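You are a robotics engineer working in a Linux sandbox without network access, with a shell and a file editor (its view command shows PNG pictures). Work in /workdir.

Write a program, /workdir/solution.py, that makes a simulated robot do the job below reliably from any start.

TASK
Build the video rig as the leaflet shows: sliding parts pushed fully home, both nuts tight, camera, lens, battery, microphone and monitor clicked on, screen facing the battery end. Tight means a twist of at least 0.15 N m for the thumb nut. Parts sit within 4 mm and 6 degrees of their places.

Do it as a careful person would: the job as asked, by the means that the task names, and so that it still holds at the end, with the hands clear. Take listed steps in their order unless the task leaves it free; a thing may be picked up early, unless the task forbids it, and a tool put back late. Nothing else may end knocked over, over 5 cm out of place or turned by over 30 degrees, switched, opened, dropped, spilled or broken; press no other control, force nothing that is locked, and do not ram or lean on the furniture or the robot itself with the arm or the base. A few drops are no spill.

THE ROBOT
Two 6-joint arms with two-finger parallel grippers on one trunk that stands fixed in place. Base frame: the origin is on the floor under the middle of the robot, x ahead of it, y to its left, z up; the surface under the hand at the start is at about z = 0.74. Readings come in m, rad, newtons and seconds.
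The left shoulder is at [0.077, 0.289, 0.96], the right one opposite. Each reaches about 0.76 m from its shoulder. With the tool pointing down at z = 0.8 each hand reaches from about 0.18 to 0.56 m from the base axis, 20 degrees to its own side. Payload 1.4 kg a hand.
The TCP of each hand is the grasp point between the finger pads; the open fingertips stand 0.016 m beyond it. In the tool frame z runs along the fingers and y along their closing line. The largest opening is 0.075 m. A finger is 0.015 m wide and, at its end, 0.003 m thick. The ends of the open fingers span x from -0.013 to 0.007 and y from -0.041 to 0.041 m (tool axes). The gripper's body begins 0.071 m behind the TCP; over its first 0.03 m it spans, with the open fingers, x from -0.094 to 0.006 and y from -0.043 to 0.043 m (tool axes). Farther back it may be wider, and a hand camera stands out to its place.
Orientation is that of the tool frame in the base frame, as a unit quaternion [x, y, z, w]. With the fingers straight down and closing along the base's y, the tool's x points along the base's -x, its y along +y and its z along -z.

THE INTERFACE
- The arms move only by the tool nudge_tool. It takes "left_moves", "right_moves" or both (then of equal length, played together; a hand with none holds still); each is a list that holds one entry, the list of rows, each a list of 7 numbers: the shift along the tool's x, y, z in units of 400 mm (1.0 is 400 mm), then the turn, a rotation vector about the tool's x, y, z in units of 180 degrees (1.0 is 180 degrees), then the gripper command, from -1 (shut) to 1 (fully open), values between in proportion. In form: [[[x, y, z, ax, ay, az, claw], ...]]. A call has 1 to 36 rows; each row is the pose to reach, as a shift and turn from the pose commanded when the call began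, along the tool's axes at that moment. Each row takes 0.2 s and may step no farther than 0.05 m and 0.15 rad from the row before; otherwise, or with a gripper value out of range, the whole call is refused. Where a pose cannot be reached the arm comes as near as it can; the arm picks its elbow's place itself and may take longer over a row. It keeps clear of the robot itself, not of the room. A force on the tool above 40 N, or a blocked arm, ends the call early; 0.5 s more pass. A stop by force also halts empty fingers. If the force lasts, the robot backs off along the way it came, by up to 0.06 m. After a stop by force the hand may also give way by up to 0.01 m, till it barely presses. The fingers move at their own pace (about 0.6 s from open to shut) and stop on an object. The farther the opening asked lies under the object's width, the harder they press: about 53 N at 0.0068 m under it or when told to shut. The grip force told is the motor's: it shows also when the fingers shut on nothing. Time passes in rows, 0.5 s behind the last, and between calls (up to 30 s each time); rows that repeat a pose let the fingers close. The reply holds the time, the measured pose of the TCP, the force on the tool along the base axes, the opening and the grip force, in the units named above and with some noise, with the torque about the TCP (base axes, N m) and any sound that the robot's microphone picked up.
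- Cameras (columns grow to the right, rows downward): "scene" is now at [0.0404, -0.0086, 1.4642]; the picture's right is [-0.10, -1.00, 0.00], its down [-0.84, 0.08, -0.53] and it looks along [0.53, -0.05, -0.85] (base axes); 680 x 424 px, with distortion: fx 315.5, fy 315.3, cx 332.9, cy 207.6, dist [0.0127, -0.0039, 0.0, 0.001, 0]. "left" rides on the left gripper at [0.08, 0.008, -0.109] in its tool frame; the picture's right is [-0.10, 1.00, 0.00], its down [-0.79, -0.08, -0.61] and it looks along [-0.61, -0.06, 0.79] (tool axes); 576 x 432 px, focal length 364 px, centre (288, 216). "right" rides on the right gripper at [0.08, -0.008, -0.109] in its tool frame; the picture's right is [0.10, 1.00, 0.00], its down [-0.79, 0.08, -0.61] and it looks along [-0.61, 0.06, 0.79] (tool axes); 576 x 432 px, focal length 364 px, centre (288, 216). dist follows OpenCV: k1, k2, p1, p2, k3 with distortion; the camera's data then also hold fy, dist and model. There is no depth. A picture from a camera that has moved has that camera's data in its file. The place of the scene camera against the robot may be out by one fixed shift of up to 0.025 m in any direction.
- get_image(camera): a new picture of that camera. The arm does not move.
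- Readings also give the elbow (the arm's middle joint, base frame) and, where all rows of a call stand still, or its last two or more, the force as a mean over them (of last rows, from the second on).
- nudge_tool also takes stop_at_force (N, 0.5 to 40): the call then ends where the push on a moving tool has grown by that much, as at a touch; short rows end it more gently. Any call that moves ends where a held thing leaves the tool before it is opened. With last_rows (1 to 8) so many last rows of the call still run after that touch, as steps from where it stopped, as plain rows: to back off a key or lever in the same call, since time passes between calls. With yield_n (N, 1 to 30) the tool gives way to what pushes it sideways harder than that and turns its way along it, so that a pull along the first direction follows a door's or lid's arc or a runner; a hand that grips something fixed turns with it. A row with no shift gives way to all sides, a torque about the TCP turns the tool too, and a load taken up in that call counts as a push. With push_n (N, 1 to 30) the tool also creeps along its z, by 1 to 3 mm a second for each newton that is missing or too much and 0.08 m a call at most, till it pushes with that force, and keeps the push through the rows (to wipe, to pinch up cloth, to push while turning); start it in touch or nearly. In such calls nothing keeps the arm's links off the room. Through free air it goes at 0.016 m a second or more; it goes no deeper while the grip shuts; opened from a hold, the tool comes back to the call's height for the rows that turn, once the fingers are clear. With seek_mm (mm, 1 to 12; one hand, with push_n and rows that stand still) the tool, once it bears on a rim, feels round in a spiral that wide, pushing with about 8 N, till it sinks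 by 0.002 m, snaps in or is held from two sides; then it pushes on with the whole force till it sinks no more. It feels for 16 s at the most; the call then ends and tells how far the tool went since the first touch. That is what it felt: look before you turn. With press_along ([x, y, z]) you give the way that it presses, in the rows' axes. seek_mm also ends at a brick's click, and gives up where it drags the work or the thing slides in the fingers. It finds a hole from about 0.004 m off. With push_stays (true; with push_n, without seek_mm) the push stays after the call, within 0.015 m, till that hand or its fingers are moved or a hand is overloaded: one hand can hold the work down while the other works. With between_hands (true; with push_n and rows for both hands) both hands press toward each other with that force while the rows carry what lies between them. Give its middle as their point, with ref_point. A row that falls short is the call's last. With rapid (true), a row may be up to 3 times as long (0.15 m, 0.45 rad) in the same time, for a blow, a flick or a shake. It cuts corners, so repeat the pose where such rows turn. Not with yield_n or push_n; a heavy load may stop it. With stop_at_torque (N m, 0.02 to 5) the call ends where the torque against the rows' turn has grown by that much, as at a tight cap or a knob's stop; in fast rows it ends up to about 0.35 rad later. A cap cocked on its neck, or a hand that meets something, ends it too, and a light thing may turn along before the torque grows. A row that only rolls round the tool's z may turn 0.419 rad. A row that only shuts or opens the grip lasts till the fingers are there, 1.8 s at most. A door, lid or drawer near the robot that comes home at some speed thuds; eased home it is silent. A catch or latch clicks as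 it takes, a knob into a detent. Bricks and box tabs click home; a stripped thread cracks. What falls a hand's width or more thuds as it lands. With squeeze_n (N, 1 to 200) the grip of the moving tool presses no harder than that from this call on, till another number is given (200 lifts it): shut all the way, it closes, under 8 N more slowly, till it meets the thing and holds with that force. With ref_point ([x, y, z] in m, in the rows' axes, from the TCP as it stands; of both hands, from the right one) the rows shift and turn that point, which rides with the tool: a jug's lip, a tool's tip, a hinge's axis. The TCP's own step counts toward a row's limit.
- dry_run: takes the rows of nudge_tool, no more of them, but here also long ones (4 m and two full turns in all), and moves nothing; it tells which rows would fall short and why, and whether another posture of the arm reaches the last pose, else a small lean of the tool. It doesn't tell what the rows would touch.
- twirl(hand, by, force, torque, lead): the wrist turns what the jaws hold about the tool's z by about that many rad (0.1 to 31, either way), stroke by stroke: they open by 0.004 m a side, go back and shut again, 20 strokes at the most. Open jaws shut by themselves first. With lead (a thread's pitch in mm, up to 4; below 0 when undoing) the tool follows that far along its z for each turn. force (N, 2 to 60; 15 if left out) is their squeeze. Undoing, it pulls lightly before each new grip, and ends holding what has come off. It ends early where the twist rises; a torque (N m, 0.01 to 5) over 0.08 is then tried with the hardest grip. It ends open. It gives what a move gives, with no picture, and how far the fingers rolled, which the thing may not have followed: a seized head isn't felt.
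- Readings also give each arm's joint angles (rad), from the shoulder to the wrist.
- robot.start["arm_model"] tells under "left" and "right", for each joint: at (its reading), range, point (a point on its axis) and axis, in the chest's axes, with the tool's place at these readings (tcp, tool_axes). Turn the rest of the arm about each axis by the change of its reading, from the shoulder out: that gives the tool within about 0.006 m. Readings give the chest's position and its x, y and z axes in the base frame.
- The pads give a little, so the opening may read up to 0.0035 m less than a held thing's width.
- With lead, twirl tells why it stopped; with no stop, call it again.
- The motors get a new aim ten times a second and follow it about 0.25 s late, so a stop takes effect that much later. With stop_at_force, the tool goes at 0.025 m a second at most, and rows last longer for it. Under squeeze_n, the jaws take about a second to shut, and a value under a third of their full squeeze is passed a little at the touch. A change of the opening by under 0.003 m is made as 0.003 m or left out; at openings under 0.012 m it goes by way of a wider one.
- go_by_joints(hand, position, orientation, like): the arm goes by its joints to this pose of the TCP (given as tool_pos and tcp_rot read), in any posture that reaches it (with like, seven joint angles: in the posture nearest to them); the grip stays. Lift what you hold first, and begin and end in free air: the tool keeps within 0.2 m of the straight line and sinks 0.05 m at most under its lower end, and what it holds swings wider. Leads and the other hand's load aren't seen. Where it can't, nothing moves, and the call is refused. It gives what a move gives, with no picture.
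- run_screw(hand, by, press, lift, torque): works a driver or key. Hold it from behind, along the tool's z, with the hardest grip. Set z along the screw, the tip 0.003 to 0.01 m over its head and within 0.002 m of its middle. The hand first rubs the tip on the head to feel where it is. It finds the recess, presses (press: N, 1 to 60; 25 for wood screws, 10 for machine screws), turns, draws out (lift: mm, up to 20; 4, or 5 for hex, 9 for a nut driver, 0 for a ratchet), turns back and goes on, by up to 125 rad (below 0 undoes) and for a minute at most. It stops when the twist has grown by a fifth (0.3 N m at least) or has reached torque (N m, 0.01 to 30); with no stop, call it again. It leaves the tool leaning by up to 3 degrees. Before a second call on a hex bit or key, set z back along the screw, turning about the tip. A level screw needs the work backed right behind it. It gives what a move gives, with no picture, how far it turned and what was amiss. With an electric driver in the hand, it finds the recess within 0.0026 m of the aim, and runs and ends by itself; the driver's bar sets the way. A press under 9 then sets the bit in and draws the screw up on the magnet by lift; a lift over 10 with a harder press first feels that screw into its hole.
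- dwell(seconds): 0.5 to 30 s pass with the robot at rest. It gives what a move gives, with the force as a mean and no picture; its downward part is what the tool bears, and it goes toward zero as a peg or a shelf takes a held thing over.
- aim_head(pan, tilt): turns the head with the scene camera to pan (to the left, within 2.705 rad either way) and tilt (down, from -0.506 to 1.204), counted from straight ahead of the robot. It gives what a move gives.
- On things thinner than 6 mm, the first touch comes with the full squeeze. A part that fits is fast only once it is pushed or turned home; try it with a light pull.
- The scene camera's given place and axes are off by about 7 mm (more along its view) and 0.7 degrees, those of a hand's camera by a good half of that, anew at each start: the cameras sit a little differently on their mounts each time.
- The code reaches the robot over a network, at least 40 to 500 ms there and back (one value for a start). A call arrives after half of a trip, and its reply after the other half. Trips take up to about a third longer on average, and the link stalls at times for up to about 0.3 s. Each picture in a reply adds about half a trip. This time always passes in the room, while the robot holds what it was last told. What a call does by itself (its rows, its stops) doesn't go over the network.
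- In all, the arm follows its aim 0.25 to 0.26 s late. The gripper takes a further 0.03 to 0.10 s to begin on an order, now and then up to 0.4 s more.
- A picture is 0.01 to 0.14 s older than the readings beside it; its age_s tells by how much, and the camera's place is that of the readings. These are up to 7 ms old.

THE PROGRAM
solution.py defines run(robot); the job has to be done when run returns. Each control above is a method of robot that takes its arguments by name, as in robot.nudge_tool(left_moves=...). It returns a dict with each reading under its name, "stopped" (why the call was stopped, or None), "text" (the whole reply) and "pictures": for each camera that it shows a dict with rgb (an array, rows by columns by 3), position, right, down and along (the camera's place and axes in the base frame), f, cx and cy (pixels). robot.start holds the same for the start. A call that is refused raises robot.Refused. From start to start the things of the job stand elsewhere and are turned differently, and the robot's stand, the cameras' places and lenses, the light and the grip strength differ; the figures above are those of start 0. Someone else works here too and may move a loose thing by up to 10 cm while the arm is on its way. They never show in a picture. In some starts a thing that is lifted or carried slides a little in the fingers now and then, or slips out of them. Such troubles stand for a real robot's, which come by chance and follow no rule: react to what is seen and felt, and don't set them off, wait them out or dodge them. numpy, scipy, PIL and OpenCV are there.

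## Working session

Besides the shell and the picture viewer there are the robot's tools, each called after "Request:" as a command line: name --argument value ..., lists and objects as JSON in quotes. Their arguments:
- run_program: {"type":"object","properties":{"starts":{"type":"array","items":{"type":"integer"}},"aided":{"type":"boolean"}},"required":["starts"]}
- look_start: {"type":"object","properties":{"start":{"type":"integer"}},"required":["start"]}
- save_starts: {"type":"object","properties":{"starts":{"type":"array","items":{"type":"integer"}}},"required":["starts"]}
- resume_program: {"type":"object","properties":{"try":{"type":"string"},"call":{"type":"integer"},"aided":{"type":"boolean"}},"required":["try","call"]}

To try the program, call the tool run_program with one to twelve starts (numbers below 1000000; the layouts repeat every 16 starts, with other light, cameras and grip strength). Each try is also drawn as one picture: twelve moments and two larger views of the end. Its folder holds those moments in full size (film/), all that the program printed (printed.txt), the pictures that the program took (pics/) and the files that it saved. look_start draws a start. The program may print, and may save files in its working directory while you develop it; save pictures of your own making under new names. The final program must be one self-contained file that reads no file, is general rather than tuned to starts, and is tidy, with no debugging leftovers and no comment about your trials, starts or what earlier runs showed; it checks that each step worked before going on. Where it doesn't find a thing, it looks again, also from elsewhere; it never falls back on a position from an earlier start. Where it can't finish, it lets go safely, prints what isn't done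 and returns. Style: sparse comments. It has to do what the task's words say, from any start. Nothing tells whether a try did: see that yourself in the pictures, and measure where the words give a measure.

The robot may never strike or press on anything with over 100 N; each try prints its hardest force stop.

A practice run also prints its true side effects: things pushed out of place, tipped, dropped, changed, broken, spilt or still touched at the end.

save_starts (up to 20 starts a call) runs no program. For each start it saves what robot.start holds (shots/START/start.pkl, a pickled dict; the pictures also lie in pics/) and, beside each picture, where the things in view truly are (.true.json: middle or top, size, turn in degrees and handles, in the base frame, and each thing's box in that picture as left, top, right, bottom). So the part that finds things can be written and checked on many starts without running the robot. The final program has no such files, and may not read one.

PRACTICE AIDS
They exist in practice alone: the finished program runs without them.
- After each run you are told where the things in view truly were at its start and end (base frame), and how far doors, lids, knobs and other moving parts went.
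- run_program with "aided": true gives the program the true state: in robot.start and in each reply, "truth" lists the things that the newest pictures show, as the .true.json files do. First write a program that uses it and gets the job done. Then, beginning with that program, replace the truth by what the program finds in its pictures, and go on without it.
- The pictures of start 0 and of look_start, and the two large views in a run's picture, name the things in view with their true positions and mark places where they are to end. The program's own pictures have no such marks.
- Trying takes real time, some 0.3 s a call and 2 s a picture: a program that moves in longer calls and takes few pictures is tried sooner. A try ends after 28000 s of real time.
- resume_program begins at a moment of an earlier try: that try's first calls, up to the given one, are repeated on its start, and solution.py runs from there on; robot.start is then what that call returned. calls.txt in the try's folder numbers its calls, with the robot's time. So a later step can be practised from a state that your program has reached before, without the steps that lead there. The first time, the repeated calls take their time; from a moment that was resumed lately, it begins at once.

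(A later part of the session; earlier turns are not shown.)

```bash
cd /workdir/dev; cat make.py; cat build.py
```

```text
# make.py [debug] : writes /workdir/tmp/built.py (self-contained)
import re,sys,ast
debug=len(sys.argv)>1
HEAD='''"""Builds the video rig with both arms, guided by the hand cameras."""
import collections
import contextlib
import functools
import itertools
import re

import cv2
import numpy as np
from scipy.spatial import ConvexHull, cKDTree
from scipy.spatial.transform import Rotation as Rot
'''
PARTS=[('kin','Poses and kinematics'),('shapes','Shapes of the parts, in mm'),('models',None),('vision','Fitting models to pictures'),('hand','The hand as its camera sees it'),
('space','Distances'),('arm','One arm'),('detect','Finding things in a picture'),('world','What is known of the table'),('motion','Moving and looking around'),
('grasps','Grasps and the leaflet\'s steps'),('plan','Planning'),('skills','Picking and placing'),('ground','Making room'),('build','Fitting parts'),('job','The job')]
DEBUG="""np.set_printoptions(precision=1,suppress=True,linewidth=170)
CALLS=[0,0]
def dbg(*a):
    with open('log.txt','a') as f: print(CALLS[0],*a,file=f)
def shot(view,bodies):
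    bodies=[b for b in bodies if np.linalg.norm(b[1][:3,3])<0.4]
    im=cv2.resize((255*(view.rgb[...,::-1]/255)**0.55).astype(np.uint8),None,fx=2,fy=2,interpolation=cv2.INTER_CUBIC)
    for k,(m,M) in enumerate(bodies):
        e=Edges(view,m,M,[b for j,b in enumerate(bodies) if j!=k],5)
        if e.n<8: continue
        for uv,ww in zip(e.uv,e.match(M,0.8)[3]):
            x,y=np.rint((uv+0.5)*2-0.5).astype(int); im[y:y+2,x:x+2]=(0,255,0) if ww>0.4 else (255,0,255)
    cv2.imwrite(f'ov{CALLS[1]:03d}.jpg',im); dbg(f'    [ov{CALLS[1]}]'); CALLS[1]+=1
class Counted:
    def __init__(s,robot): s.r,s.start,s.Refused=robot,robot.start,robot.Refused
    def __getattr__(s,k):
        def g(**kw):
            r=getattr(s.r,k)(**kw); CALLS[0]+=1; return r
        return g
"""
out=HEAD
for name,title in PARTS:
    s=open(f'/workdir/dev/{name}.py').read()
    s=re.sub(r'(?m)^(import|from) .*\n','',s)
    if name=='kin':
        s=s[:s.index('LOG = []')]+DEBUG*debug+s[s.index('X, Y, Z'):]
    if debug: s=s.replace('self.mark(',"'DONE', max(a.reply['clock'] for a in self.arms), (").replace('Builder(robot)','Builder(Counted(robot))').replace("        print(f'Stopped","        dbg(__import__('traceback').format_exc())\n        print(f'Stopped")
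    else: s=''.join(l for l in s.splitlines(True) if 'dbg(' not in l and 'self.path =' not in l)
    out+='\n\n'+(f'# ---- {title}\n\n'+'\n'*s.strip().startswith(('def ','class ','@')) if title else '')+s.strip()+'\n'
open('/workdir/tmp/built.py','w').write(out)
tree=ast.parse(out)
loads={n.id for n in ast.walk(tree) if isinstance(n,ast.Name) and isinstance(n.ctx,ast.Load)}|{n.attr for n in ast.walk(tree) if isinstance(n,ast.Attribute) and isinstance(n.ctx,ast.Load)}
defs=[n.name for n in ast.walk(tree) if isinstance(n,(ast.FunctionDef,ast.ClassDef))]+[n.id for n in ast.walk(tree) if isinstance(n,ast.Name) and isinstance(n.ctx,ast.Store)]+[n.attr for n in ast.walk(tree) if isinstance(n,ast.Attribute) and isinstance(n.ctx,ast.Store)]
print('unused',sorted(set(defs)-loads))
top=[n.name for n in tree.body if isinstance(n,(ast.FunctionDef,ast.ClassDef))]+[m.id for n in tree.body if isinstance(n,ast.Assign) for t in n.targets for m in ast.walk(t) if isinstance(m,ast.Name)]
print('twice',{t for t in top if top.count(t)>1})
import builtins
args={n.arg for n in ast.walk(tree) if isinstance(n,ast.arg)}|{n.name for n in ast.walk(tree) if isinstance(n,ast.ExceptHandler)}
print('undefined',{n.id for n in ast.walk(tree) if isinstance(n,ast.Name)}-set(defs)-args-set(dir(builtins))-set(re.findall(r'\w+',HEAD)))
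for f in ast.walk(tree):
    if isinstance(f,ast.FunctionDef):
        st={n.id for n in ast.walk(f) if isinstance(n,ast.Name) and isinstance(n.ctx,ast.Store)}|{a.arg for a in f.args.args}
        u=st-{n.id for n in ast.walk(f) if isinstance(n,ast.Name) and isinstance(n.ctx,ast.Load)}-{'_','self'}
        if u: print('unused in',f.name,u)
print(len(out.splitlines()),'lines; over 120:',sum(len(l)>120 for l in out.splitlines()))
from ground import *

# Shifts of the aim across the way, and how wide the part is stirred there.
PECKS = np.array([(0, 0, 4), (0, 0, 8), (0, 4, 8), (0, -4, 8), (0, 0, 8), (4, 0, 8), (-4, 0, 8)]) / 1000


def vagueness(view, model, M, others, point):
    """The variances of a model's pose at a point that a view like this would leave."""
    e, info, A = Edges(view, model, M, others, 2, 300), np.linalg.inv(spread(0.003, 0.02)), adjoint(shift(*-point))
    if e.n >= 8:
        J = e.offsets(M)[1] / np.sqrt(1 + 0.4 * np.bincount(e.group)[e.group, None])
        info += J.T @ J
    return np.diag(A @ np.linalg.inv(info) @ A.T)


class Fitter(Preparer):
    """Looks at the rig, and gets a held part into its seat there."""

    def rig(self, *without):
        return rig_model(tuple(step for step in STEPS if step in self.done and step not in without))

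    def beside_rig(self, view):
        return self.bodies(*(t for t in self.things if self.base in (t, t.carrier)), view=view)

    def find(self, thing, views, last=None):
        """With parts on it, the base is looked for as the rig, and only around its last spot."""
        if thing is not self.base or not self.done:
            return super().find(thing, views, last)
        model, matches = self.rig(), []
        for view, (x, y, yaw) in itertools.product(views[-3:], RNG.normal(size=(30, 3)) * [0.04, 0.04, 0.2]):
            M = inv(view.pose) @ last.M @ pose(rz(yaw), (x, y, 0))
            matches.append(Match(view, model, M, doubt(view, model, M, 0.012, 0.1), self.bodies(view=view)))
        best = max(matches, key=lambda m: m.quality * min(m.shown, 0.6))
        if best.quality * min(best.shown, 0.6) > 0.16:
            self.lay(thing, best.place)
        return thing.known

    def vantage(self, arm, step, T):
        """A tool pose near T from which the rig shows well past the hand and its load."""
        thing = arm.held
        held, load, found = [(thing.model, inv(arm.mount) @ thing.offset)], skin_balls(thing.model, thing.offset), []
        for move in itertools.product((-0.12, -0.06, 0, 0.06, 0.12), (-0.1, -0.05, 0, 0.05, 0.1), (0.01, 0.05)):
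            q, room = arm.solve(shift(*move) @ T)
            if room > 0.02 and self.clearance(arm, q, self.bodies(thing), load=load) > 0.012:
                M = inv(arm.at(q) @ arm.mount) @ self.base.M
                variances = vagueness(arm.glance, self.rig(), M, held, step.mouth)
                found.append((variances @ [1, 1, 1, 0.01, 0.01, 0.01] + 5e-5 * np.dot(move, move), move))
        return shift(*min(found, default=(0, 0.01 * Z))[1]) @ T

    def overlook(self, thing, step):
        """Takes an empty hand to where it sees well how deep a part sits on the rig."""
        B, point, found = self.base.M, apply(thing.offset, thing.model.centre), []
        for arm in self.arms:
            poses = [pose(rexp(RNG.normal(size=3) * 0.25) @ rz(RNG.uniform(-PI, PI)) @ DOWN, thing.centre)
                     @ shift(*RNG.uniform((-0.07, -0.08, -0.2), (0.07, 0.08, -0.07))) for _ in range(150)]
            qs, room = arm.solve(poses)
            for q in qs[room > 0.06][:30]:
                if self.clearance(arm, q, self.bodies(), FULL) > 0.022:
                    M = inv(arm.at(q) @ arm.mount) @ B
                    rig, part = (self.rig(step), M), (thing.model, M @ thing.offset)
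                    variances = (vagueness(arm.bare, *rig, [part], point)
                                 + vagueness(arm.bare, *part, [rig], thing.model.centre))
                    found.append((variances[:3] @ np.abs(step.way) * (1 + 0.5 * arm.parked), arm, q))
        if not found:
            raise Trouble(f'no hand can look at the {step.name}')
        _, arm, q = min(found, key=lambda f: f[0])
        dbg('  overlook', arm.side, round(np.sqrt(_) * 1000, 2), len(found))
        arm.opening = 0
        self.travel(arm, arm.at(q), True)
        return arm

    def see_rig(self, view, model, parts=()):
        """The rig's match in this view, or None. The parts are on the rig, but not in its model."""
        M = inv(view.pose) @ self.base.M
        others, matches = [(t.model, M @ t.offset) for t in parts] + self.beside_rig(view), []
        for slide, spin in ((0.003, 0.025), (0.012, 0.1)):
            matches.append(Match(view, model, M, doubt(view, model, M, slide, spin), others))
            if matches[-1].score > 0.45:
                break
        match = max(matches, key=lambda m: m.score - 0.08 * matches.index(m))
        dbg('  rig', f'{match.score:.2f} {match.colours:.2f}', match.n, twist_between(M, match.M) * 1000, len(matches)); parts or shot(view, [(model, match.M)] + others)
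        if match.score < 0.28 or match.colours < 0.5:
            return None
        if np.trace(match.cov[3:, 3:]) < 0.015 ** 2:
            self.lay(self.base, match.place)
            self.base.carrier.add(match)
            adjust(self.arms, self.spots)
            self.site = self.base.M
        return match

    def see_host(self, view, step, B):
        """The rig's pose as the part that takes the new one shows it, given that it is close to B."""
        host, rest = (rig_model(tuple(s for s in self.done if (s.name == step.host) == k), (step.host == 'base') == k)
                      for k in (True, False))
        M, A = inv(view.pose) @ B, adjoint(shift(*step.mouth))
        others = [(rest, M)] * bool(rest) + self.beside_rig(view)
        fit = Fit(view, host, M, A @ spread(0.001, 0.004) @ A.T, others)
        dbg('  host', f'{fit.score:.2f}', fit.n, twist_between(M @ shift(*step.mouth), fit.M @ shift(*step.mouth)) * 1000); shot(view, [(host, fit.M)] + others)
        return view.pose @ fit.M

    def see_fitted(self, arm, thing, step):
        """Measures how deep a part sits on the rig. Returns the rig's pose as this hand sees it, or None."""
        view, model = arm.view(), self.rig(step)
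        rig = self.see_rig(view, model, [thing])
        M = rig.M if rig else inv(view.pose) @ self.base.M
        A, way = adjoint(inv(thing.offset)), np.r_[step.way, 0, 0, 0] * (0.01 if step.depth > 0.03 else 0.005)
        cov = rig.cov if rig else doubt(view, model, M, 0.003, 0.02)
        cov = A @ cov @ A.T + spread(0.0007, 0.008) + np.outer(way, way)
        part = Match(view, thing.model, M @ thing.offset, cov, [(model, M)] + self.beside_rig(view))
        twist = twist_between(M @ thing.offset, part.M)
        depth = self.depth(thing, step, self.base.M) + np.linalg.norm(way) * way @ np.linalg.solve(cov, twist)
        dbg('  fitted', step.name, f'{part.score:.2f} {part.colours:.2f} {part.shown:.2f} depth {depth * 1000:.1f} of {step.depth * 1000}', twist * 1000); shot(view, [(model, M), (thing.model, part.M)])
        if part.score * part.colours < 0.25:
            return None
        thing.ride(self.base, step.at(min(depth, step.depth + 0.002)))
        return part.place @ inv(thing.offset)

    def depth(self, thing, step, B):
        """How far the part's leading point is past the mouth of its seat."""
        return (apply(inv(B) @ thing.M, step.lead) - step.mouth) @ step.way

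    def poise(self, arm, step, B, aside=np.zeros(3), within=0.0007):
        offset = arm.held.offset
        arm.settle(B @ shift(*aside) @ step.at(-0.005) @ inv(offset), within, apply(offset, step.lead))

    def push(self, arm, thing, step, B, depth, force, aside=np.zeros(3), rows=4, wiggle=0.5, stir=0.0):
        """Aims the part at a depth with a force on top, stirs it so wide, and tells how deep it is then."""
        M, lead = B @ shift(*aside) @ step.at(depth) @ shift(*step.lead), thing.offset @ shift(*step.lead)
        axes, poses = np.array([Y, np.cross(step.way, Y), step.way]), []
        for k, p in enumerate(spiral(stir)):
            rock = np.linalg.norm(p) * np.array([2.5 * np.sin(1.7 * k), 2.5 * np.cos(1.7 * k), 5 * np.sin(1.25 * k)])
            poses.append(M @ pose(rexp(rock @ axes), p @ axes) @ inv(lead))
        # The filter holds the matte box home while it goes in.
        load = force * step.way + 4 * X * (step.name == 'filter' and force > 0 and depth > 0.01)
        arm.lean(M @ inv(lead), B[:3, :3] @ load, lead[:3, 3], rows, wiggle, poses)
        dbg('  push', round(depth * 1000, 1), force, (apply(inv(B) @ thing.M, step.lead) - step.mouth) * 1000, rlog((inv(B) @ thing.M)[:3, :3]) * 1000, arm.force @ B[:3, :3])
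        return self.depth(thing, step, B) - FLEX * force

    def peck(self, arm, step, B, aside, stir):
        """Brings the part up to the mouth of its seat, pushes lightly, and tells how deep it gets."""
        arm.slide(B @ shift(*aside) @ step.at(0.002) @ inv(arm.held.offset), shake=True)
        if stir:
            depth = np.clip(self.depth(arm.held, step, B), 0, 0.002)
            self.push(arm, arm.held, step, B, depth, 2.3, aside, 3, stir=stir)
        return self.push(arm, arm.held, step, B, 0.005, 3, aside, 6)

    def threads(self, arm, step, B):
        """Gives the nut a first turn, and tells whether it withstands a light pull then."""
        thing, B = arm.held, B @ shift(*(apply(inv(B) @ arm.held.M, step.lead) - step.mouth) * [1, 1, 0])
        arm.slide(B @ step.at(0.005) @ step.twist @ inv(thing.offset), 0.028)
        thing.offset = thing.offset @ inv(step.twist)
        before = self.push(arm, thing, step, B, 0.002, 1)
        if before - self.push(arm, thing, step, B, before - 0.002, -3) < 0.0012:
            return True
        thing.offset = thing.offset @ step.twist
        arm.slide(B @ step.at(-0.005) @ inv(thing.offset), 0.028)
        return False

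    def enter(self, arm, step, anchor):
        thing = arm.held
        sight = unit(step.mouth - (step.at(0) @ inv(thing.offset) @ arm.mount)[:3, 3])
        hand = placed(step.at(0) @ inv(thing.offset), hand_shape(arm.side, round(1000 * arm.width)))
        side = max(pm(unit(np.cross(step.way, sight))),
                   key=lambda s: body_distance(hand, [(self.rig(), shift(*-0.007 * s))]))
        rim = {'filter': 0.007 * X * np.sign(side[0] + 1e-9), 'nut': 0.006 * side}.get(step.name, 0.007 * side)
        for attempt, (u, v, stir) in enumerate(PECKS):
            if attempt % 4 == 0:
                self.poise(arm, step, anchor, rim, 0.0012)
                view = arm.view()
                self.check_hold(arm, view)
                B = self.see_host(view, step, anchor)
                # A touch on the rim tells how far the picture misjudges the distance.
                likely, error = 3 * sight * (sight @ step.way) + step.way, self.peck(arm, step, B, rim, 0)
                B = B @ shift(*likely * np.clip(error, -0.004, 0.003) / (likely @ step.way))
                B = B @ shift(*step.way * min(error + 0.004, 0))
                self.push(arm, thing, step, B, -0.005, 0, rim, 3, 0)
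            aside = u * side + v * np.cross(step.way, side)
            self.poise(arm, step, B, aside)
            depth = self.peck(arm, step, B, aside, stir)
            if 0.0008 < depth < step.caught:
                depth = self.push(arm, thing, step, B, 0.005, 6, rows=2, stir=0.004)
            if depth > step.caught and (step.name != 'nut' or self.threads(arm, step, B)):
                return B
            self.push(arm, thing, step, B, -0.005, 0, aside, 3, 0)
        raise Trouble(f'the {step.name} does not go on')

    def drive(self, arm, thing, step, B, depth):
        """Slides the part on to this depth, harder and with some rocking where it lags. Tells how deep it gets."""
        reached, force, stuck = self.depth(thing, step, B), 2, False
        while reached < depth - 0.002 and force <= min(step.force, 12):
            aim, before = min(reached + 0.02, depth), reached
            reached = self.push(arm, thing, step, B, aim, force, rows=int((aim - reached) / 0.003) + 2,
                                stir=0.003 * (stuck and reached < depth - 0.005))
            stuck = reached < before + 0.003
            force += 2 * (stuck or reached < aim - 0.008)
        return reached

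    def bring(self, arm, step):
        thing, back = arm.held, inv(arm.grasp.turn)
        thing.offset, arm.seat, *arm.origins = (M @ back for M in (thing.offset, arm.seat, *arm.origins))
        self.travel(arm, self.vantage(arm, step, self.base.M @ step.at(-0.012) @ inv(thing.offset)), True)
        view = arm.view()
        self.check_hold(arm, view)
        rig = self.see_rig(view, self.rig())
        if not rig:
            raise Missing(self.base)
        hand = placed(step.at(step.held) @ inv(thing.offset), hand_shape(arm.side, round(1000 * arm.width)))
        if body_distance(hand, [(self.rig(), np.eye(4))]) < -0.0015:
            raise Trouble(f'the {step.name} has slid in the fingers')
        B = self.see_host(view, step, rig.place)
        self.travel(arm, B @ step.at(-0.012) @ inv(thing.offset))
        return B
```

```bash
cd /workdir/dev; cat skills.py; cat job.py
```

```text
from plan import *

WEIGHT = dict(rod=1.7, focus=1.7, camera=5.7, lens=2.3, matte=2.2, battery=2.0, filter=0.7, plate=2.5, nut=0.3, mic=1.6,
              monitor=2.0)


def spiral(width):
    r = width * np.sqrt(np.linspace(0, 1, int(width / 0.0003)))
    return np.column_stack([r * np.cos(2400 * r), r * np.sin(2400 * r), 0 * r])


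class Handler(Planner):
    """Picks things up and puts them down."""

    def away(self, arm, T, way, load=None):
        """A tool pose moved along the way until the hand and its load are clear of everything."""
        bodies, best, most = self.bodies(arm.held), shift(*0.03 * way) @ T, -np.inf
        for distance in (0.035, 0.045, 0.06, 0.075, 0.09, 0.11):
            M = shift(*distance * way) @ T
            M = arm.eased(M) if load is None else M
            q, room = arm.solve(M)
            if room < 0:
                break
            free = min(self.clearance(arm, q, bodies, opening, load) for opening in (None, 0.004))
            if free > 0.011:
                return M
            if free + 0.03 * distance > most:
                best, most = M, free + 0.03 * distance
        return best

    def inspect(self, arm, thing):
        """Where a lying thing is as this hand sees it."""
        match = self.match(arm.view(), thing, 0.005, 0.08)
        if match.quality < 0.45:
            match = max(match, self.match(match.view, thing, 0.012, 0.2), key=lambda m: m.quality)
        dbg('  see', thing.name, f'{match.quality:.2f} {match.shown:.2f}', twist_between(thing.M, match.place) * 1000, [round(float(preference(match.view, thing.model, match.M, turned(thing.model, match.M, R), self.bodies(thing, view=match.view))), 3) for R in TWINS.get(thing.name, [])]); match.quality < 0.5 and shot(match.view, [(thing.model, match.M)] + self.bodies(thing, view=match.view))
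        if match.score * match.colours < 0.32 or match.quality < 0.24 or match.shown < 0.2:
            raise Missing(thing)
        R = self.best_twin(thing, [match], 0.048 if thing.name == 'battery' else 0.02)
        if R is not None:
            self.lay(thing, turned(thing.model, match.place, R))
            raise Trouble(f'the {thing.name} lies the other way round')
        if gap(match.place, thing.M)[0] > 0.008:
            self.lay(thing, match.place)
        thing.carrier.add(match)
        adjust(self.arms, self.spots)
        for other in self.things:
            if other.loose and other is not thing and not other.trusted and self.gone(other, [match.view]):
                raise Missing(other)
        return match.place

    def check_hold(self, arm, view):
        """Measures how the held thing sits in the fingers. Only a clearly different and better fit counts as a slip."""
        thing, A, others = arm.held, adjoint(inv(arm.seat)), self.bodies(arm.held, view=view)
        leeways = ((1, 12), (3, 30), (7, 30)) if thing.name == 'nut' else ((1, 12), (3, 70), (7, 250))
        tight, *loose = (Match(view, thing.model, inv(arm.mount) @ arm.seat,
                               A @ np.diag(np.array([slide, 0.6, slide, 8, turn, 8]) / 1000) ** 2 @ A.T, others)
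                         for slide, turn in leeways)
        best = max(loose, key=lambda m: m.score * m.colours)
        dbg('  hold', thing.name, *(f'{m.score:.2f}/{m.colours:.2f}' for m in (tight, *loose)), tight.n, twist_between(inv(arm.seat), inv(arm.mount @ tight.M)) * 1000); tight.score < 0.5 and shot(view, [(thing.model, tight.M)])
        thing.offset = arm.mount @ tight.M
        if best.score * best.colours > tight.score * tight.colours + 0.05:
            if np.percentile(np.abs(best.edges.offsets(tight.M)[0] - best.edges.offsets(best.M)[0]), 95) > 2.5:
                dbg('  SLIP', twist_between(inv(arm.seat), inv(arm.mount @ best.M)) * 1000); shot(view, [(thing.model, best.M)])
                print(f'The {thing.name} has slid in the fingers.')
                thing.offset = arm.seat = arm.mount @ best.M

    def take_hold(self, arm, thing, grasp):
        """Shuts the fingers on a thing that lies, and returns its pose as this hand saw it."""
        arm.opening, arm.grasp, arm.in_step, T = grasp.opening, grasp, False, thing.M @ grasp.entry
        back = inv(T) @ self.away(arm, T, -T[:3, 2])
        self.travel(arm, T @ back, True)
        for _ in range(3):
            T = self.inspect(arm, thing) @ grasp.entry
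            distance, angle = gap(arm.tool, arm.eased(T @ back))
            arm.slide(arm.eased(T @ back), shake=distance > 0.006 or angle > 0.06)
            if distance < 0.006 and angle < 0.06:
                break
        if grasp.opening - grasp.width < 0.008:
            # With so little room, the fingertips are lined up right before the thing.
            points = apply(inv(grasp.entry), thing.model.skin)
            before = shift(z=points[np.abs(points[:, 0]) < 0.012, 2].min() - 0.021)
            arm.settle(T @ before)
            T = self.inspect(arm, thing) @ grasp.entry
            arm.settle(T @ before, 0.0006, 0.016 * Z)
            arm.slide(T @ before @ shift(z=0.014), 0.003, True)
        arm.settle(T)
        if gap(arm.tool, T)[0] > 0.008:
            raise Trouble(f'the hand does not get to the {thing.name}')
        off = (inv(T) @ arm.tool)[:3, 3]
        arm.grip(0)
        dbg('  grip', thing.name, round(arm.width * 1000, 1), grasp.width * 1000, off * 1000)
        if not -0.005 < arm.width - grasp.width < 0.003:
            if grasp.skewed and arm.width > grasp.width:
                T = self.draw_nearer(arm, thing, T)
            self.let_go(arm, grasp.opening)
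            arm.slide(arm.eased(T @ back))
            raise Trouble(f'the grip on the {thing.name} failed')
        arm.seat = inv(grasp.G @ shift(off[0], 0, off[2]))
        return T @ inv(grasp.entry)

    def draw_nearer(self, arm, thing, T):
        """Draws a thing that is wedged askew in the fingers toward the arm, and returns the new tool pose."""
        toward = root(arm.side) - thing.centre
        for way in sorted(((M - thing.M)[:3, 3] for M, _ in self.towings(thing)), key=lambda way: -way @ toward):
            if way @ toward > 0 and self.in_the_way(arm, thing, shift(*way) @ T, arm.grasp) == []:
                self.lay(thing, shift(*way) @ thing.M)
                arm.slide(shift(*way) @ T, 0.005, True)
                dbg('  drawn', way * 1000, arm.width * 1000, twist_between(arm.goal, arm.tool) * 1000)
                break
        return arm.goal

    def pick(self, arm, thing, grasp):
        T, swivels = self.take_hold(arm, thing, grasp) @ grasp.entry, grasp.skewed and thing.name == 'filter'
        if swivels:
            arm.seat = arm.seat @ grasp.G @ inv(grasp.entry)
        arm.held, arm.origins, thing.cramped = thing, [thing.M] * isinstance(thing.carrier, Spot), False
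        self.lift(arm, T)
        if swivels:
            self.swivel(arm)

    def lift(self, arm, T):
        thing = arm.held
        thing.ride(arm, arm.seat)
        arm.load = WEIGHT[thing.name], apply(thing.offset, thing.model.centre)
        arm.slide(self.away(arm, T, Z, skin_balls(thing.model, thing.offset)), 0.01, True)
        arm.glance = arm.view()
        self.check_hold(arm, arm.glance)

    def swivel(self, arm):
        """Stands the filter on the table between the loosened fingers, and tilts the hand around it."""
        thing, G = arm.held, arm.grasp.G
        self.set_on(arm, self.best_place(arm, self.placements(thing, outline([]), [np.eye(4)]), G))
        T = thing.M @ G
        try:
            arm.lean(arm.tool, 0 * Z, 0 * Z, 3)
            arm.grip(0.013)
            arm.slide(T, 0.004, True)
            arm.correct(0.0015)
        finally:
            x, _, z, _, tilt, _ = twist_between(T, arm.tool)
            dbg('  swivel', twist_between(T, arm.tool) * 1000)
            arm.seat = thing.offset = inv(G @ pose(ry(tilt), (x, 0, z)))
            arm.grip(0)
        if abs(arm.width - arm.grasp.width) > 0.003:
            raise Trouble('the grip on the filter failed')
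        self.lift(arm, T)

    def let_go(self, arm, opening):
        arm.held = arm.load = None
        with contextlib.suppress(Trouble):
            arm.lean(arm.tool, 0 * Z, 0 * Z, 3)
        arm.grip(opening, squeeze_n=200)

    def best_place(self, arm, places, *grips):
        """The cheapest of these places for the held thing that leaves the hand room, also in other grips."""
        T = np.array([[M @ G for G in (inv(arm.held.offset), *grips)] for M, _ in places])
        hand = hand_shape(arm.side, round(1000 * arm.grasp.opening))
        costs = np.array([cost + strain(arm, P).max() + 300 * max(-table_distance(placed(P[0], hand)), 0)
                          for P, (_, cost) in zip(T, places)])
        for k in np.argsort(costs + 0.3 * RNG.random(len(costs)))[:np.isfinite(costs).sum()]:
            if all(self.in_the_way(arm, arm.held, P, arm.grasp) == [] for P in T[k]):
                return places[k][0]
        raise Trouble(f'there is no place for the {arm.held.name}')

    def set_on(self, arm, M):
        """Lowers the held thing into this pose until it bears there."""
        thing = arm.held
        thing.visited.append(M)
        self.travel(arm, self.away(arm, M @ inv(thing.offset), Z, skin_balls(thing.model, thing.offset)), True)
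        self.check_hold(arm, arm.view())
        T = M @ inv(thing.offset)
        arm.slide(shift(z=(arm.goal - T)[2, 3]) @ T)
        arm.slide(shift(z=0.003) @ T, 0.01, True)
        centre = apply(thing.offset, thing.model.centre)
        arm.lean(T, -(3 + WEIGHT[thing.name]) * Z, centre, 4, 0.5)
        if (thing.M - M)[2, 3] > 0.012 and thing.name == 'filter':
            arm.lean(arm.tool, -3 * Z, centre, 3, 0.5, [shift(*p) @ arm.tool for p in spiral(0.008)])
            arm.lean(T, -4 * Z, centre, 8, 0.5)
        dbg('  down', twist_between(M, thing.M) * 1000)
        if (thing.M - M)[2, 3] > 0.012:
            arm.origins = []
            raise Trouble(f'the {thing.name} does not get down')

    def put_down(self, arm, M):
        thing = arm.held
        self.set_on(arm, M)
        self.lay(thing, shift(z=(M - thing.M)[2, 3]) @ thing.M)
        self.let_go(arm, arm.grasp.opening)
        arm.slide(self.away(arm, arm.tool, -arm.tool[:3, 2]), 0.01)
        self.inspect(arm, thing)

    def tow(self, arm, thing, grasp, M):
        way = (M - thing.M)[:3, 3]
        self.take_hold(arm, thing, grasp)
        try:
            arm.slide(shift(*way) @ arm.goal, 0.005, True)
        finally:
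            self.lay(thing, arm.tool @ arm.seat)
            self.let_go(arm, grasp.opening)
        arm.slide(self.away(arm, arm.tool, -arm.tool[:3, 2]), 0.01)
        self.inspect(arm, thing)

    def carry_out(self, leg, finish=None):
        """Picks the leg's thing up, and puts it down or hands it to finish."""
        dbg(leg.thing.name, leg.arm.side, round(leg.cost, 1), leg.place is not None and leg.place[:3, 3] * 1000, round(np.degrees(np.arccos(-(leg.thing.M @ leg.grasp.G)[2, 2].round(6)))))
        leg.thing.failed.append((leg.arm.side, leg.grasp.G.tobytes()))
        if leg.grasp.tows:
            self.tow(leg.arm, leg.thing, leg.grasp, leg.place)
        else:
            self.pick(leg.arm, leg.thing, leg.grasp)
            finish(leg.arm) if leg.place is None else self.put_down(leg.arm, leg.place)
        leg.thing.failed.pop()

    def set_free(self, arm):
        """After a trouble: gets the hand into free air, and puts down what it still holds."""
        thing = arm.held
        if thing:
            with contextlib.suppress(Trouble):
                arm.send([arm.aim] * 3)
            if arm.width < max(arm.grasp.width - 0.008, 0.003):
                dbg('  LOST', thing.name, thing.centre * 1000, arm.width)
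                print(f'The {thing.name} has fallen.')
                self.lay(thing, thing.M)
                arm.held, arm.load, thing.astray = None, None, True
        load = skin_balls(thing.model, thing.offset) if arm.held else None
        arm.goal = arm.tool
        with contextlib.suppress(Trouble):
            arm.slide(self.away(arm, arm.tool, Z if arm.held else unit(Z - arm.tool[:3, 2]), load), 0.01)
        if arm.held:
            self.check_hold(arm, arm.view())
            places = [(M, 0) for M in arm.origins] + self.placements(thing, outline(lanes(self.site)))
            self.put_down(arm, self.best_place(arm, places))
from build import *

PITCH, ROLL = 0.001, 0.14


def longest_stroke(arm, M, G):
    """The longest run of tool poses, a row apart, that turn a nut at M clockwise."""
    poses = np.array([M @ pose(rz(-ROLL * k)) @ G for k in range(65)])
    room = np.minimum(arm.solve(poses)[1], 0.3)
    for count in range(19, 5, -1):
        runs = np.lib.stride_tricks.sliding_window_view(room, count).min(1)
        if runs.max() > max(0.006 * count, 0.05):
            return poses[runs.argmax():][:count]
    return poses[:0]


class Builder(Fitter):
    """Takes the leaflet's steps."""

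    def __init__(self, robot):
        super().__init__(robot)
        self.caught, self.unsure = False, set()

    def release(self, arm, thing, step, B, opening):
        depth = min(self.depth(thing, step, B), step.depth)
        with contextlib.suppress(Trouble):
            self.push(arm, thing, step, B, depth - 0.008 * (not opening), 0)
        thing.ride(self.base, step.at(depth))
        self.let_go(arm, opening)
        arm.slide(self.away(arm, arm.tool, -arm.tool[:3, 2]), 0.01)

    @contextlib.contextmanager
    def braced(self, arm):
        """Holds the base down with the other hand's fingertips."""
        other, brace = self.other(arm), self.brace_for(arm, arm.q, self.base.M)
        if not brace:
            yield
            return
        arm.busy, other.opening = True, 0
        try:
            self.travel(other, self.base.M @ brace.G @ shift(z=-0.05), True)
            rig = self.see_rig(other.view(), self.rig())
            B = rig.place if rig else self.base.M
            other.slide(B @ brace.G @ shift(z=-0.045))
            other.settle(shift(z=0.005) @ B @ brace.G, 0.002)
            other.lean(B @ brace.G, -4 * Z, 0.016 * Z)
            other.lean(other.tool, -23 * Z, 0.016 * Z, 6)
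            dbg('  brace', twist_between(B @ brace.G, other.tool) * 1000, other.force @ B[:3, :3])
            yield
        finally:
            with contextlib.suppress(Trouble):
                arm.lean(arm.goal, 0 * Z, 0 * Z)
                if not other.parked:
                    other.lean(other.goal, 0 * Z, 0 * Z)
                    other.slide(self.away(other, other.tool, -other.tool[:3, 2]), 0.01)
                    self.park(other)
            arm.busy = False

    def click(self, arm, thing, step, B):
        """Pushes ever harder until the part clicks, and a little more."""
        with self.braced(arm) if step.way is X and not arm.clicked else contextlib.nullcontext():
            for force in range(7, step.force + 1, 3):
                self.push(arm, thing, step, B, step.depth, force, rows=2, wiggle=0.3)
                if arm.clicked:
                    break
            if arm.clicked and step.way is not X:
                self.push(arm, thing, step, B, step.depth, max(force + 4, 16), rows=2, wiggle=0.3)
        if arm.held and not arm.clicked:
            raise Trouble(f'the {step.name} does not click')
        thing.fast = True

    def press_home(self, arm, thing, step, B):
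        for force in np.linspace(3, step.force, 4):
            if self.push(arm, thing, step, B, step.depth, force, rows=2) > step.depth + 0.009:
                raise Trouble(f'the hand slides off the {step.name}')

    def screw(self, arm, thing, step, B, grasp):
        """Runs the nut down in strokes with a light grip, until it withstands a firm twist twice."""
        depth = self.depth(thing, step, self.base.M)
        stroke = longest_stroke(arm, B @ thing.offset, grasp.G)
        if not len(stroke):
            raise Trouble('the nut is out of reach')

        def stops(poses, squeeze, torque):
            here = np.argmin([gap(T, arm.goal)[1] for T in stroke])
            arm.grip(grasp.opening)
            arm.follow(stroke[here::-1], True)
            arm.correct(0.002)
            arm.grip(0, squeeze_n=squeeze)
            if abs(arm.width - grasp.width) > 0.005:
                raise Trouble('the grip on the nut failed')
            try:
                arm.follow([*poses, poses[-1]], squeeze_n=squeeze, stop_at_torque=torque)
            except Trouble as trouble:
                dbg('  stroke', squeeze, round(depth * 1000, 1), round(arm.width * 1000, 1), arm.reply[arm.side + '_moment'], str(trouble)[15:150])
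                return 'torque' in str(trouble) or squeeze < 50
            dbg('  stroke', squeeze, round(depth * 1000, 1), round(arm.width * 1000, 1), arm.reply[arm.side + '_moment'], round(arm.twist, 2), len(poses))
            return False

        def firm():
            return stops([M for pair in zip(stroke, stroke[1:9]) for M in line(*pair, 0.01, 0.05)], 200, 0.3)

        arm.settle(min(stroke, key=lambda T: gap(T, arm.goal)[1]))
        try:
            for _ in range(int(80 / ROLL / len(stroke))):
                if (stops(stroke[1:], 25, 0.18) or depth > step.depth + 0.0012) and firm() and firm():
                    thing.fast = True
                    break
                sink = PITCH * (len(stroke) - 2.5) * ROLL / (2 * PI)
                stroke, depth = shift(z=-sink * (depth < step.depth)) @ stroke, depth + sink
        finally:
            thing.ride(self.base, step.at(min(depth, step.depth)))
            self.let_go(arm, grasp.opening)
        arm.slide(self.away(arm, arm.tool, Z), 0.01)

    def onward(self, thing, step):
        """The arm, grasp and tool pose with which to get at a part that is on the rig."""
        options = []
        for arm, g in itertools.product(self.arms, ONWARD.get(step.name) or GRASPS[step.name]):
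            if g.turn is None:
                continue
            G = g.turn @ g.G
            cost = g.cost + sum(1 + (g is h) for a, h in thing.failed if a is arm and gap(g.G, h.G)[1] < 0.8)
            if step.name == 'nut':
                stroke = longest_stroke(arm, thing.M, G)
                G, cost = (inv(thing.M) @ stroke[0], cost + 40 / len(stroke)) if len(stroke) else (G, np.inf)
            first = shift(*-0.008 * step.way * (not g.width)) @ G
            T = np.array([arm.eased(thing.M @ first @ shift(z=-0.035)), thing.M @ first, self.base.M @ step.place @ G])
            qs, room = arm.solve(T)
            if room.min() > 0:
                free = min(self.clearance(arm, q, self.bodies(thing), g.width + 0.006) for q in qs)
                cost += strain(arm, T[1:]).max() + 0.1 * np.abs(qs[0] - arm.q).sum() + 100 * max(0.005 - free, 0)
                options += [(cost, arm, g, first)] * bool(free > 0.0005 and np.isfinite(cost))
        if not options:
            raise Trouble(f'the {step.name} is out of reach')
        return min(options, key=lambda option: option[0])[1:]

    def push_on(self, thing, step):
        """Brings a part that is on the rig the rest of its way."""
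        arm, g, G = self.onward(thing, step)
        dbg('push on', step.name, arm.side, g.width, G[:3, 2], G[:3, 0])
        thing.failed.append((arm, g))
        arm.opening = g.opening
        self.travel(arm, self.away(arm, thing.M @ G, -(thing.M @ G)[:3, 2]), True)
        B = self.see_fitted(arm, thing, step)
        if B is None:
            self.shortfall(thing, step)
            raise Trouble(f'the {step.name} does not show')
        if step.name == 'nut':
            self.screw(arm, thing, step, B, g)
            return arm
        arm.settle(B @ thing.offset @ G)
        arm.grip(0)
        arm.sound = None
        thing.ride(arm, inv(arm.tool) @ B @ thing.offset if g.width else inv(g.G))
        try:
            self.drive(arm, thing, step, B, step.depth)
            (self.click if step.clicks else self.press_home)(arm, thing, step, B)
        finally:
            self.release(arm, thing, step, B, g.opening)
        return arm

    def fit(self, arm):
        """Puts the held part on the rig, as far as this grasp allows."""
        thing, step, arm.sound = arm.held, self.step, None
        B, safe = self.bring(arm, step), -0.006 if step.name == 'nut' else min(0.5 * step.held, 0.03) - 0.002
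        try:
            B = self.enter(arm, step, B)
            if step.name != 'nut' and self.drive(arm, thing, step, B, step.held) < safe:
                raise Trouble(f'the {step.name} jams')
            if step.clicks:
                self.click(arm, thing, step, B)
            elif step.held == step.depth:
                self.push(arm, thing, step, B, step.depth, step.force)
        except Trouble:
            depth = max(self.depth(thing, step, B), 0)
            if not arm.clicked:
                with contextlib.suppress(Trouble):
                    self.push(arm, thing, step, B, -0.012, -2, rows=int(depth / 0.003) + 6)
                if self.depth(thing, step, B) < safe:
                    raise
            # What withstands that pull in its place is fast, though no click was heard.
            thing.fast = arm.clicked or step.clicks and depth > step.depth - 0.002
        self.release(arm, thing, step, B, arm.grasp.opening)

    def shortfall(self, thing, step, arm=None):
        """How far a part on the rig is from home, seen by this hand or else from a better place."""
        for attempt in range(3):
            if self.see_fitted(arm if arm and not attempt else self.overlook(thing, step), thing, step) is not None:
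                return step.depth - self.depth(thing, step, self.base.M)
        if not self.see_rig(self.overlook(thing, step).view(), self.rig(step)):
            raise Missing(self.base)
        self.done.pop(step, None)
        self.lay(thing, thing.M)
        thing.fast = False
        raise Missing(thing)

    def advance(self):
        """Does what comes next for the present step, and tells whether the step is done then."""
        step, things = self.step, self.all(self.step.name)
        thing = next((t for t in things if t.carrier is self.base and t not in self.done.values()), None)
        if thing:
            arm = self.push_on(thing, step)
        else:
            keep_out = outline(lanes(self.site, STEPS[STEPS.index(step):]))
            leg = min((self.plan(t, step, keep_out) for t in things if t.lying), key=lambda leg: leg.cost)
            arm, thing = leg.arm, leg.thing
            if not arm:
                thing.astray = thing.cramped = True
                raise Trouble(f'there is no way to take the {thing.name}')
            self.carry_out(leg, self.fit)
            if leg.place is not None or step.held < step.depth:
                return False
        thing.fast, arm.sound = thing.fast and arm.sound != 'pop', None
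        if self.shortfall(thing, step, arm) > 0.0025 and self.shortfall(thing, step) > 0.003:
            raise Trouble(f'the {step.name} is not home')
        if (step.clicks or step.name == 'nut') and not thing.fast:
            raise Trouble(f'the {step.name} is not fast')
        thing.ride(self.base, step.place)
        self.done[step] = thing
        return True

    def review(self, **allowed):
        """Pushes the named sliding parts home again unless they are seen to be nearer to it than allowed."""
        for step, thing in [(s, self.done[s]) for s in STEPS if s.name in allowed]:
            def check():
                return allowed[step.name] and self.shortfall(thing, step) < allowed[step.name] or self.advance()

            self.step = step
            del self.done[step]
            self.unsure.add(step)
            with contextlib.suppress(Trouble, self.robot.Refused):
                self.persist(check, 2)
                self.unsure.remove(step)
            thing.ride(self.base, step.place)
            self.done[step] = thing

    def refasten(self):
        """After a pop: presses on the parts that had clicked, until one clicks again."""
        steps = [step for step in STEPS[::-1] if step.clicks and step in self.done]
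        for arm in self.arms:
            arm.popped, arm.sound = False, None
        for step in steps:
            self.step = step
            with contextlib.suppress(Trouble, self.robot.Refused):
                self.persist(lambda: self.push_on(self.done[step], step), 0)
            if any(arm.clicked for arm in self.arms):
                return
        self.unsure.update(steps)

    def persist(self, action, patience=12):
        """Repeats an action until it tells that it is done, and gets out of so many troubles on the way."""
        for thing in self.things:
            thing.trusted = thing.stuck = False
        for _ in range(50):
            try:
                for arm in self.arms:
                    if self.caught and not arm.parked:
                        self.set_free(arm)
                self.caught = False
                for thing in self.things:
                    if thing.astray:
                        self.search(thing)
                if action():
                    return
            except (Trouble, self.robot.Refused) as trouble:
                dbg('TROUBLE', trouble)
                patience, self.caught = patience - 1, True
                if patience < 0 or isinstance(trouble, Hopeless):
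                    raise
                print(f'Trying again: {trouble}.')
        raise Trouble('it takes too many tries')

    def withdraw(self):
        """Lets go of whatever is held, low over the table, and takes the hands clear."""
        for arm in self.arms:
            for action in (self.set_free, self.lower, self.park):
                with contextlib.suppress(Trouble, self.robot.Refused):
                    if not arm.parked:
                        action(arm)

    def lower(self, arm):
        if arm.held:
            low = np.vstack([skin_balls(arm.held.model, arm.held.M), arm.balls(arm.q)])
            with contextlib.suppress(Trouble):
                arm.slide(shift(z=-min(table_distance(low), body_distance(low, self.bodies(arm.held), 0.3))) @ arm.tool)
            self.lay(arm.held, arm.held.M)
            self.let_go(arm, arm.grasp.opening)
            arm.slide(self.away(arm, arm.tool, Z))

    def build(self):
        self.survey()
        dbg(self.mark('survey'))
        self.rate_sites()
        self.persist(self.make_room)
        dbg(self.mark('room'))
        for step in STEPS:
            self.step = step
            self.persist(self.advance)
            dbg(self.mark(step.name))
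            if any(arm.popped for arm in self.arms):
                self.refasten()
            if step.name == 'focus':
                self.review(rod=0.0015, focus=0.0015)
            elif step.name == 'filter':
                self.review(rod=0.0015, matte=0.0015)
        self.review(rod=0, focus=0.0025, matte=0)
        dbg(self.mark('end'))


def run(robot):
    builder = Builder(robot)
    try:
        builder.build()
    except Exception as trouble:
        print(f'Stopped: {trouble}.')
    builder.withdraw()
    undone = [step.name for step in STEPS if step not in builder.done or step in builder.unsure]
    print('Not done: ' + ', '.join(undone) if undone else 'The rig is built.')
```

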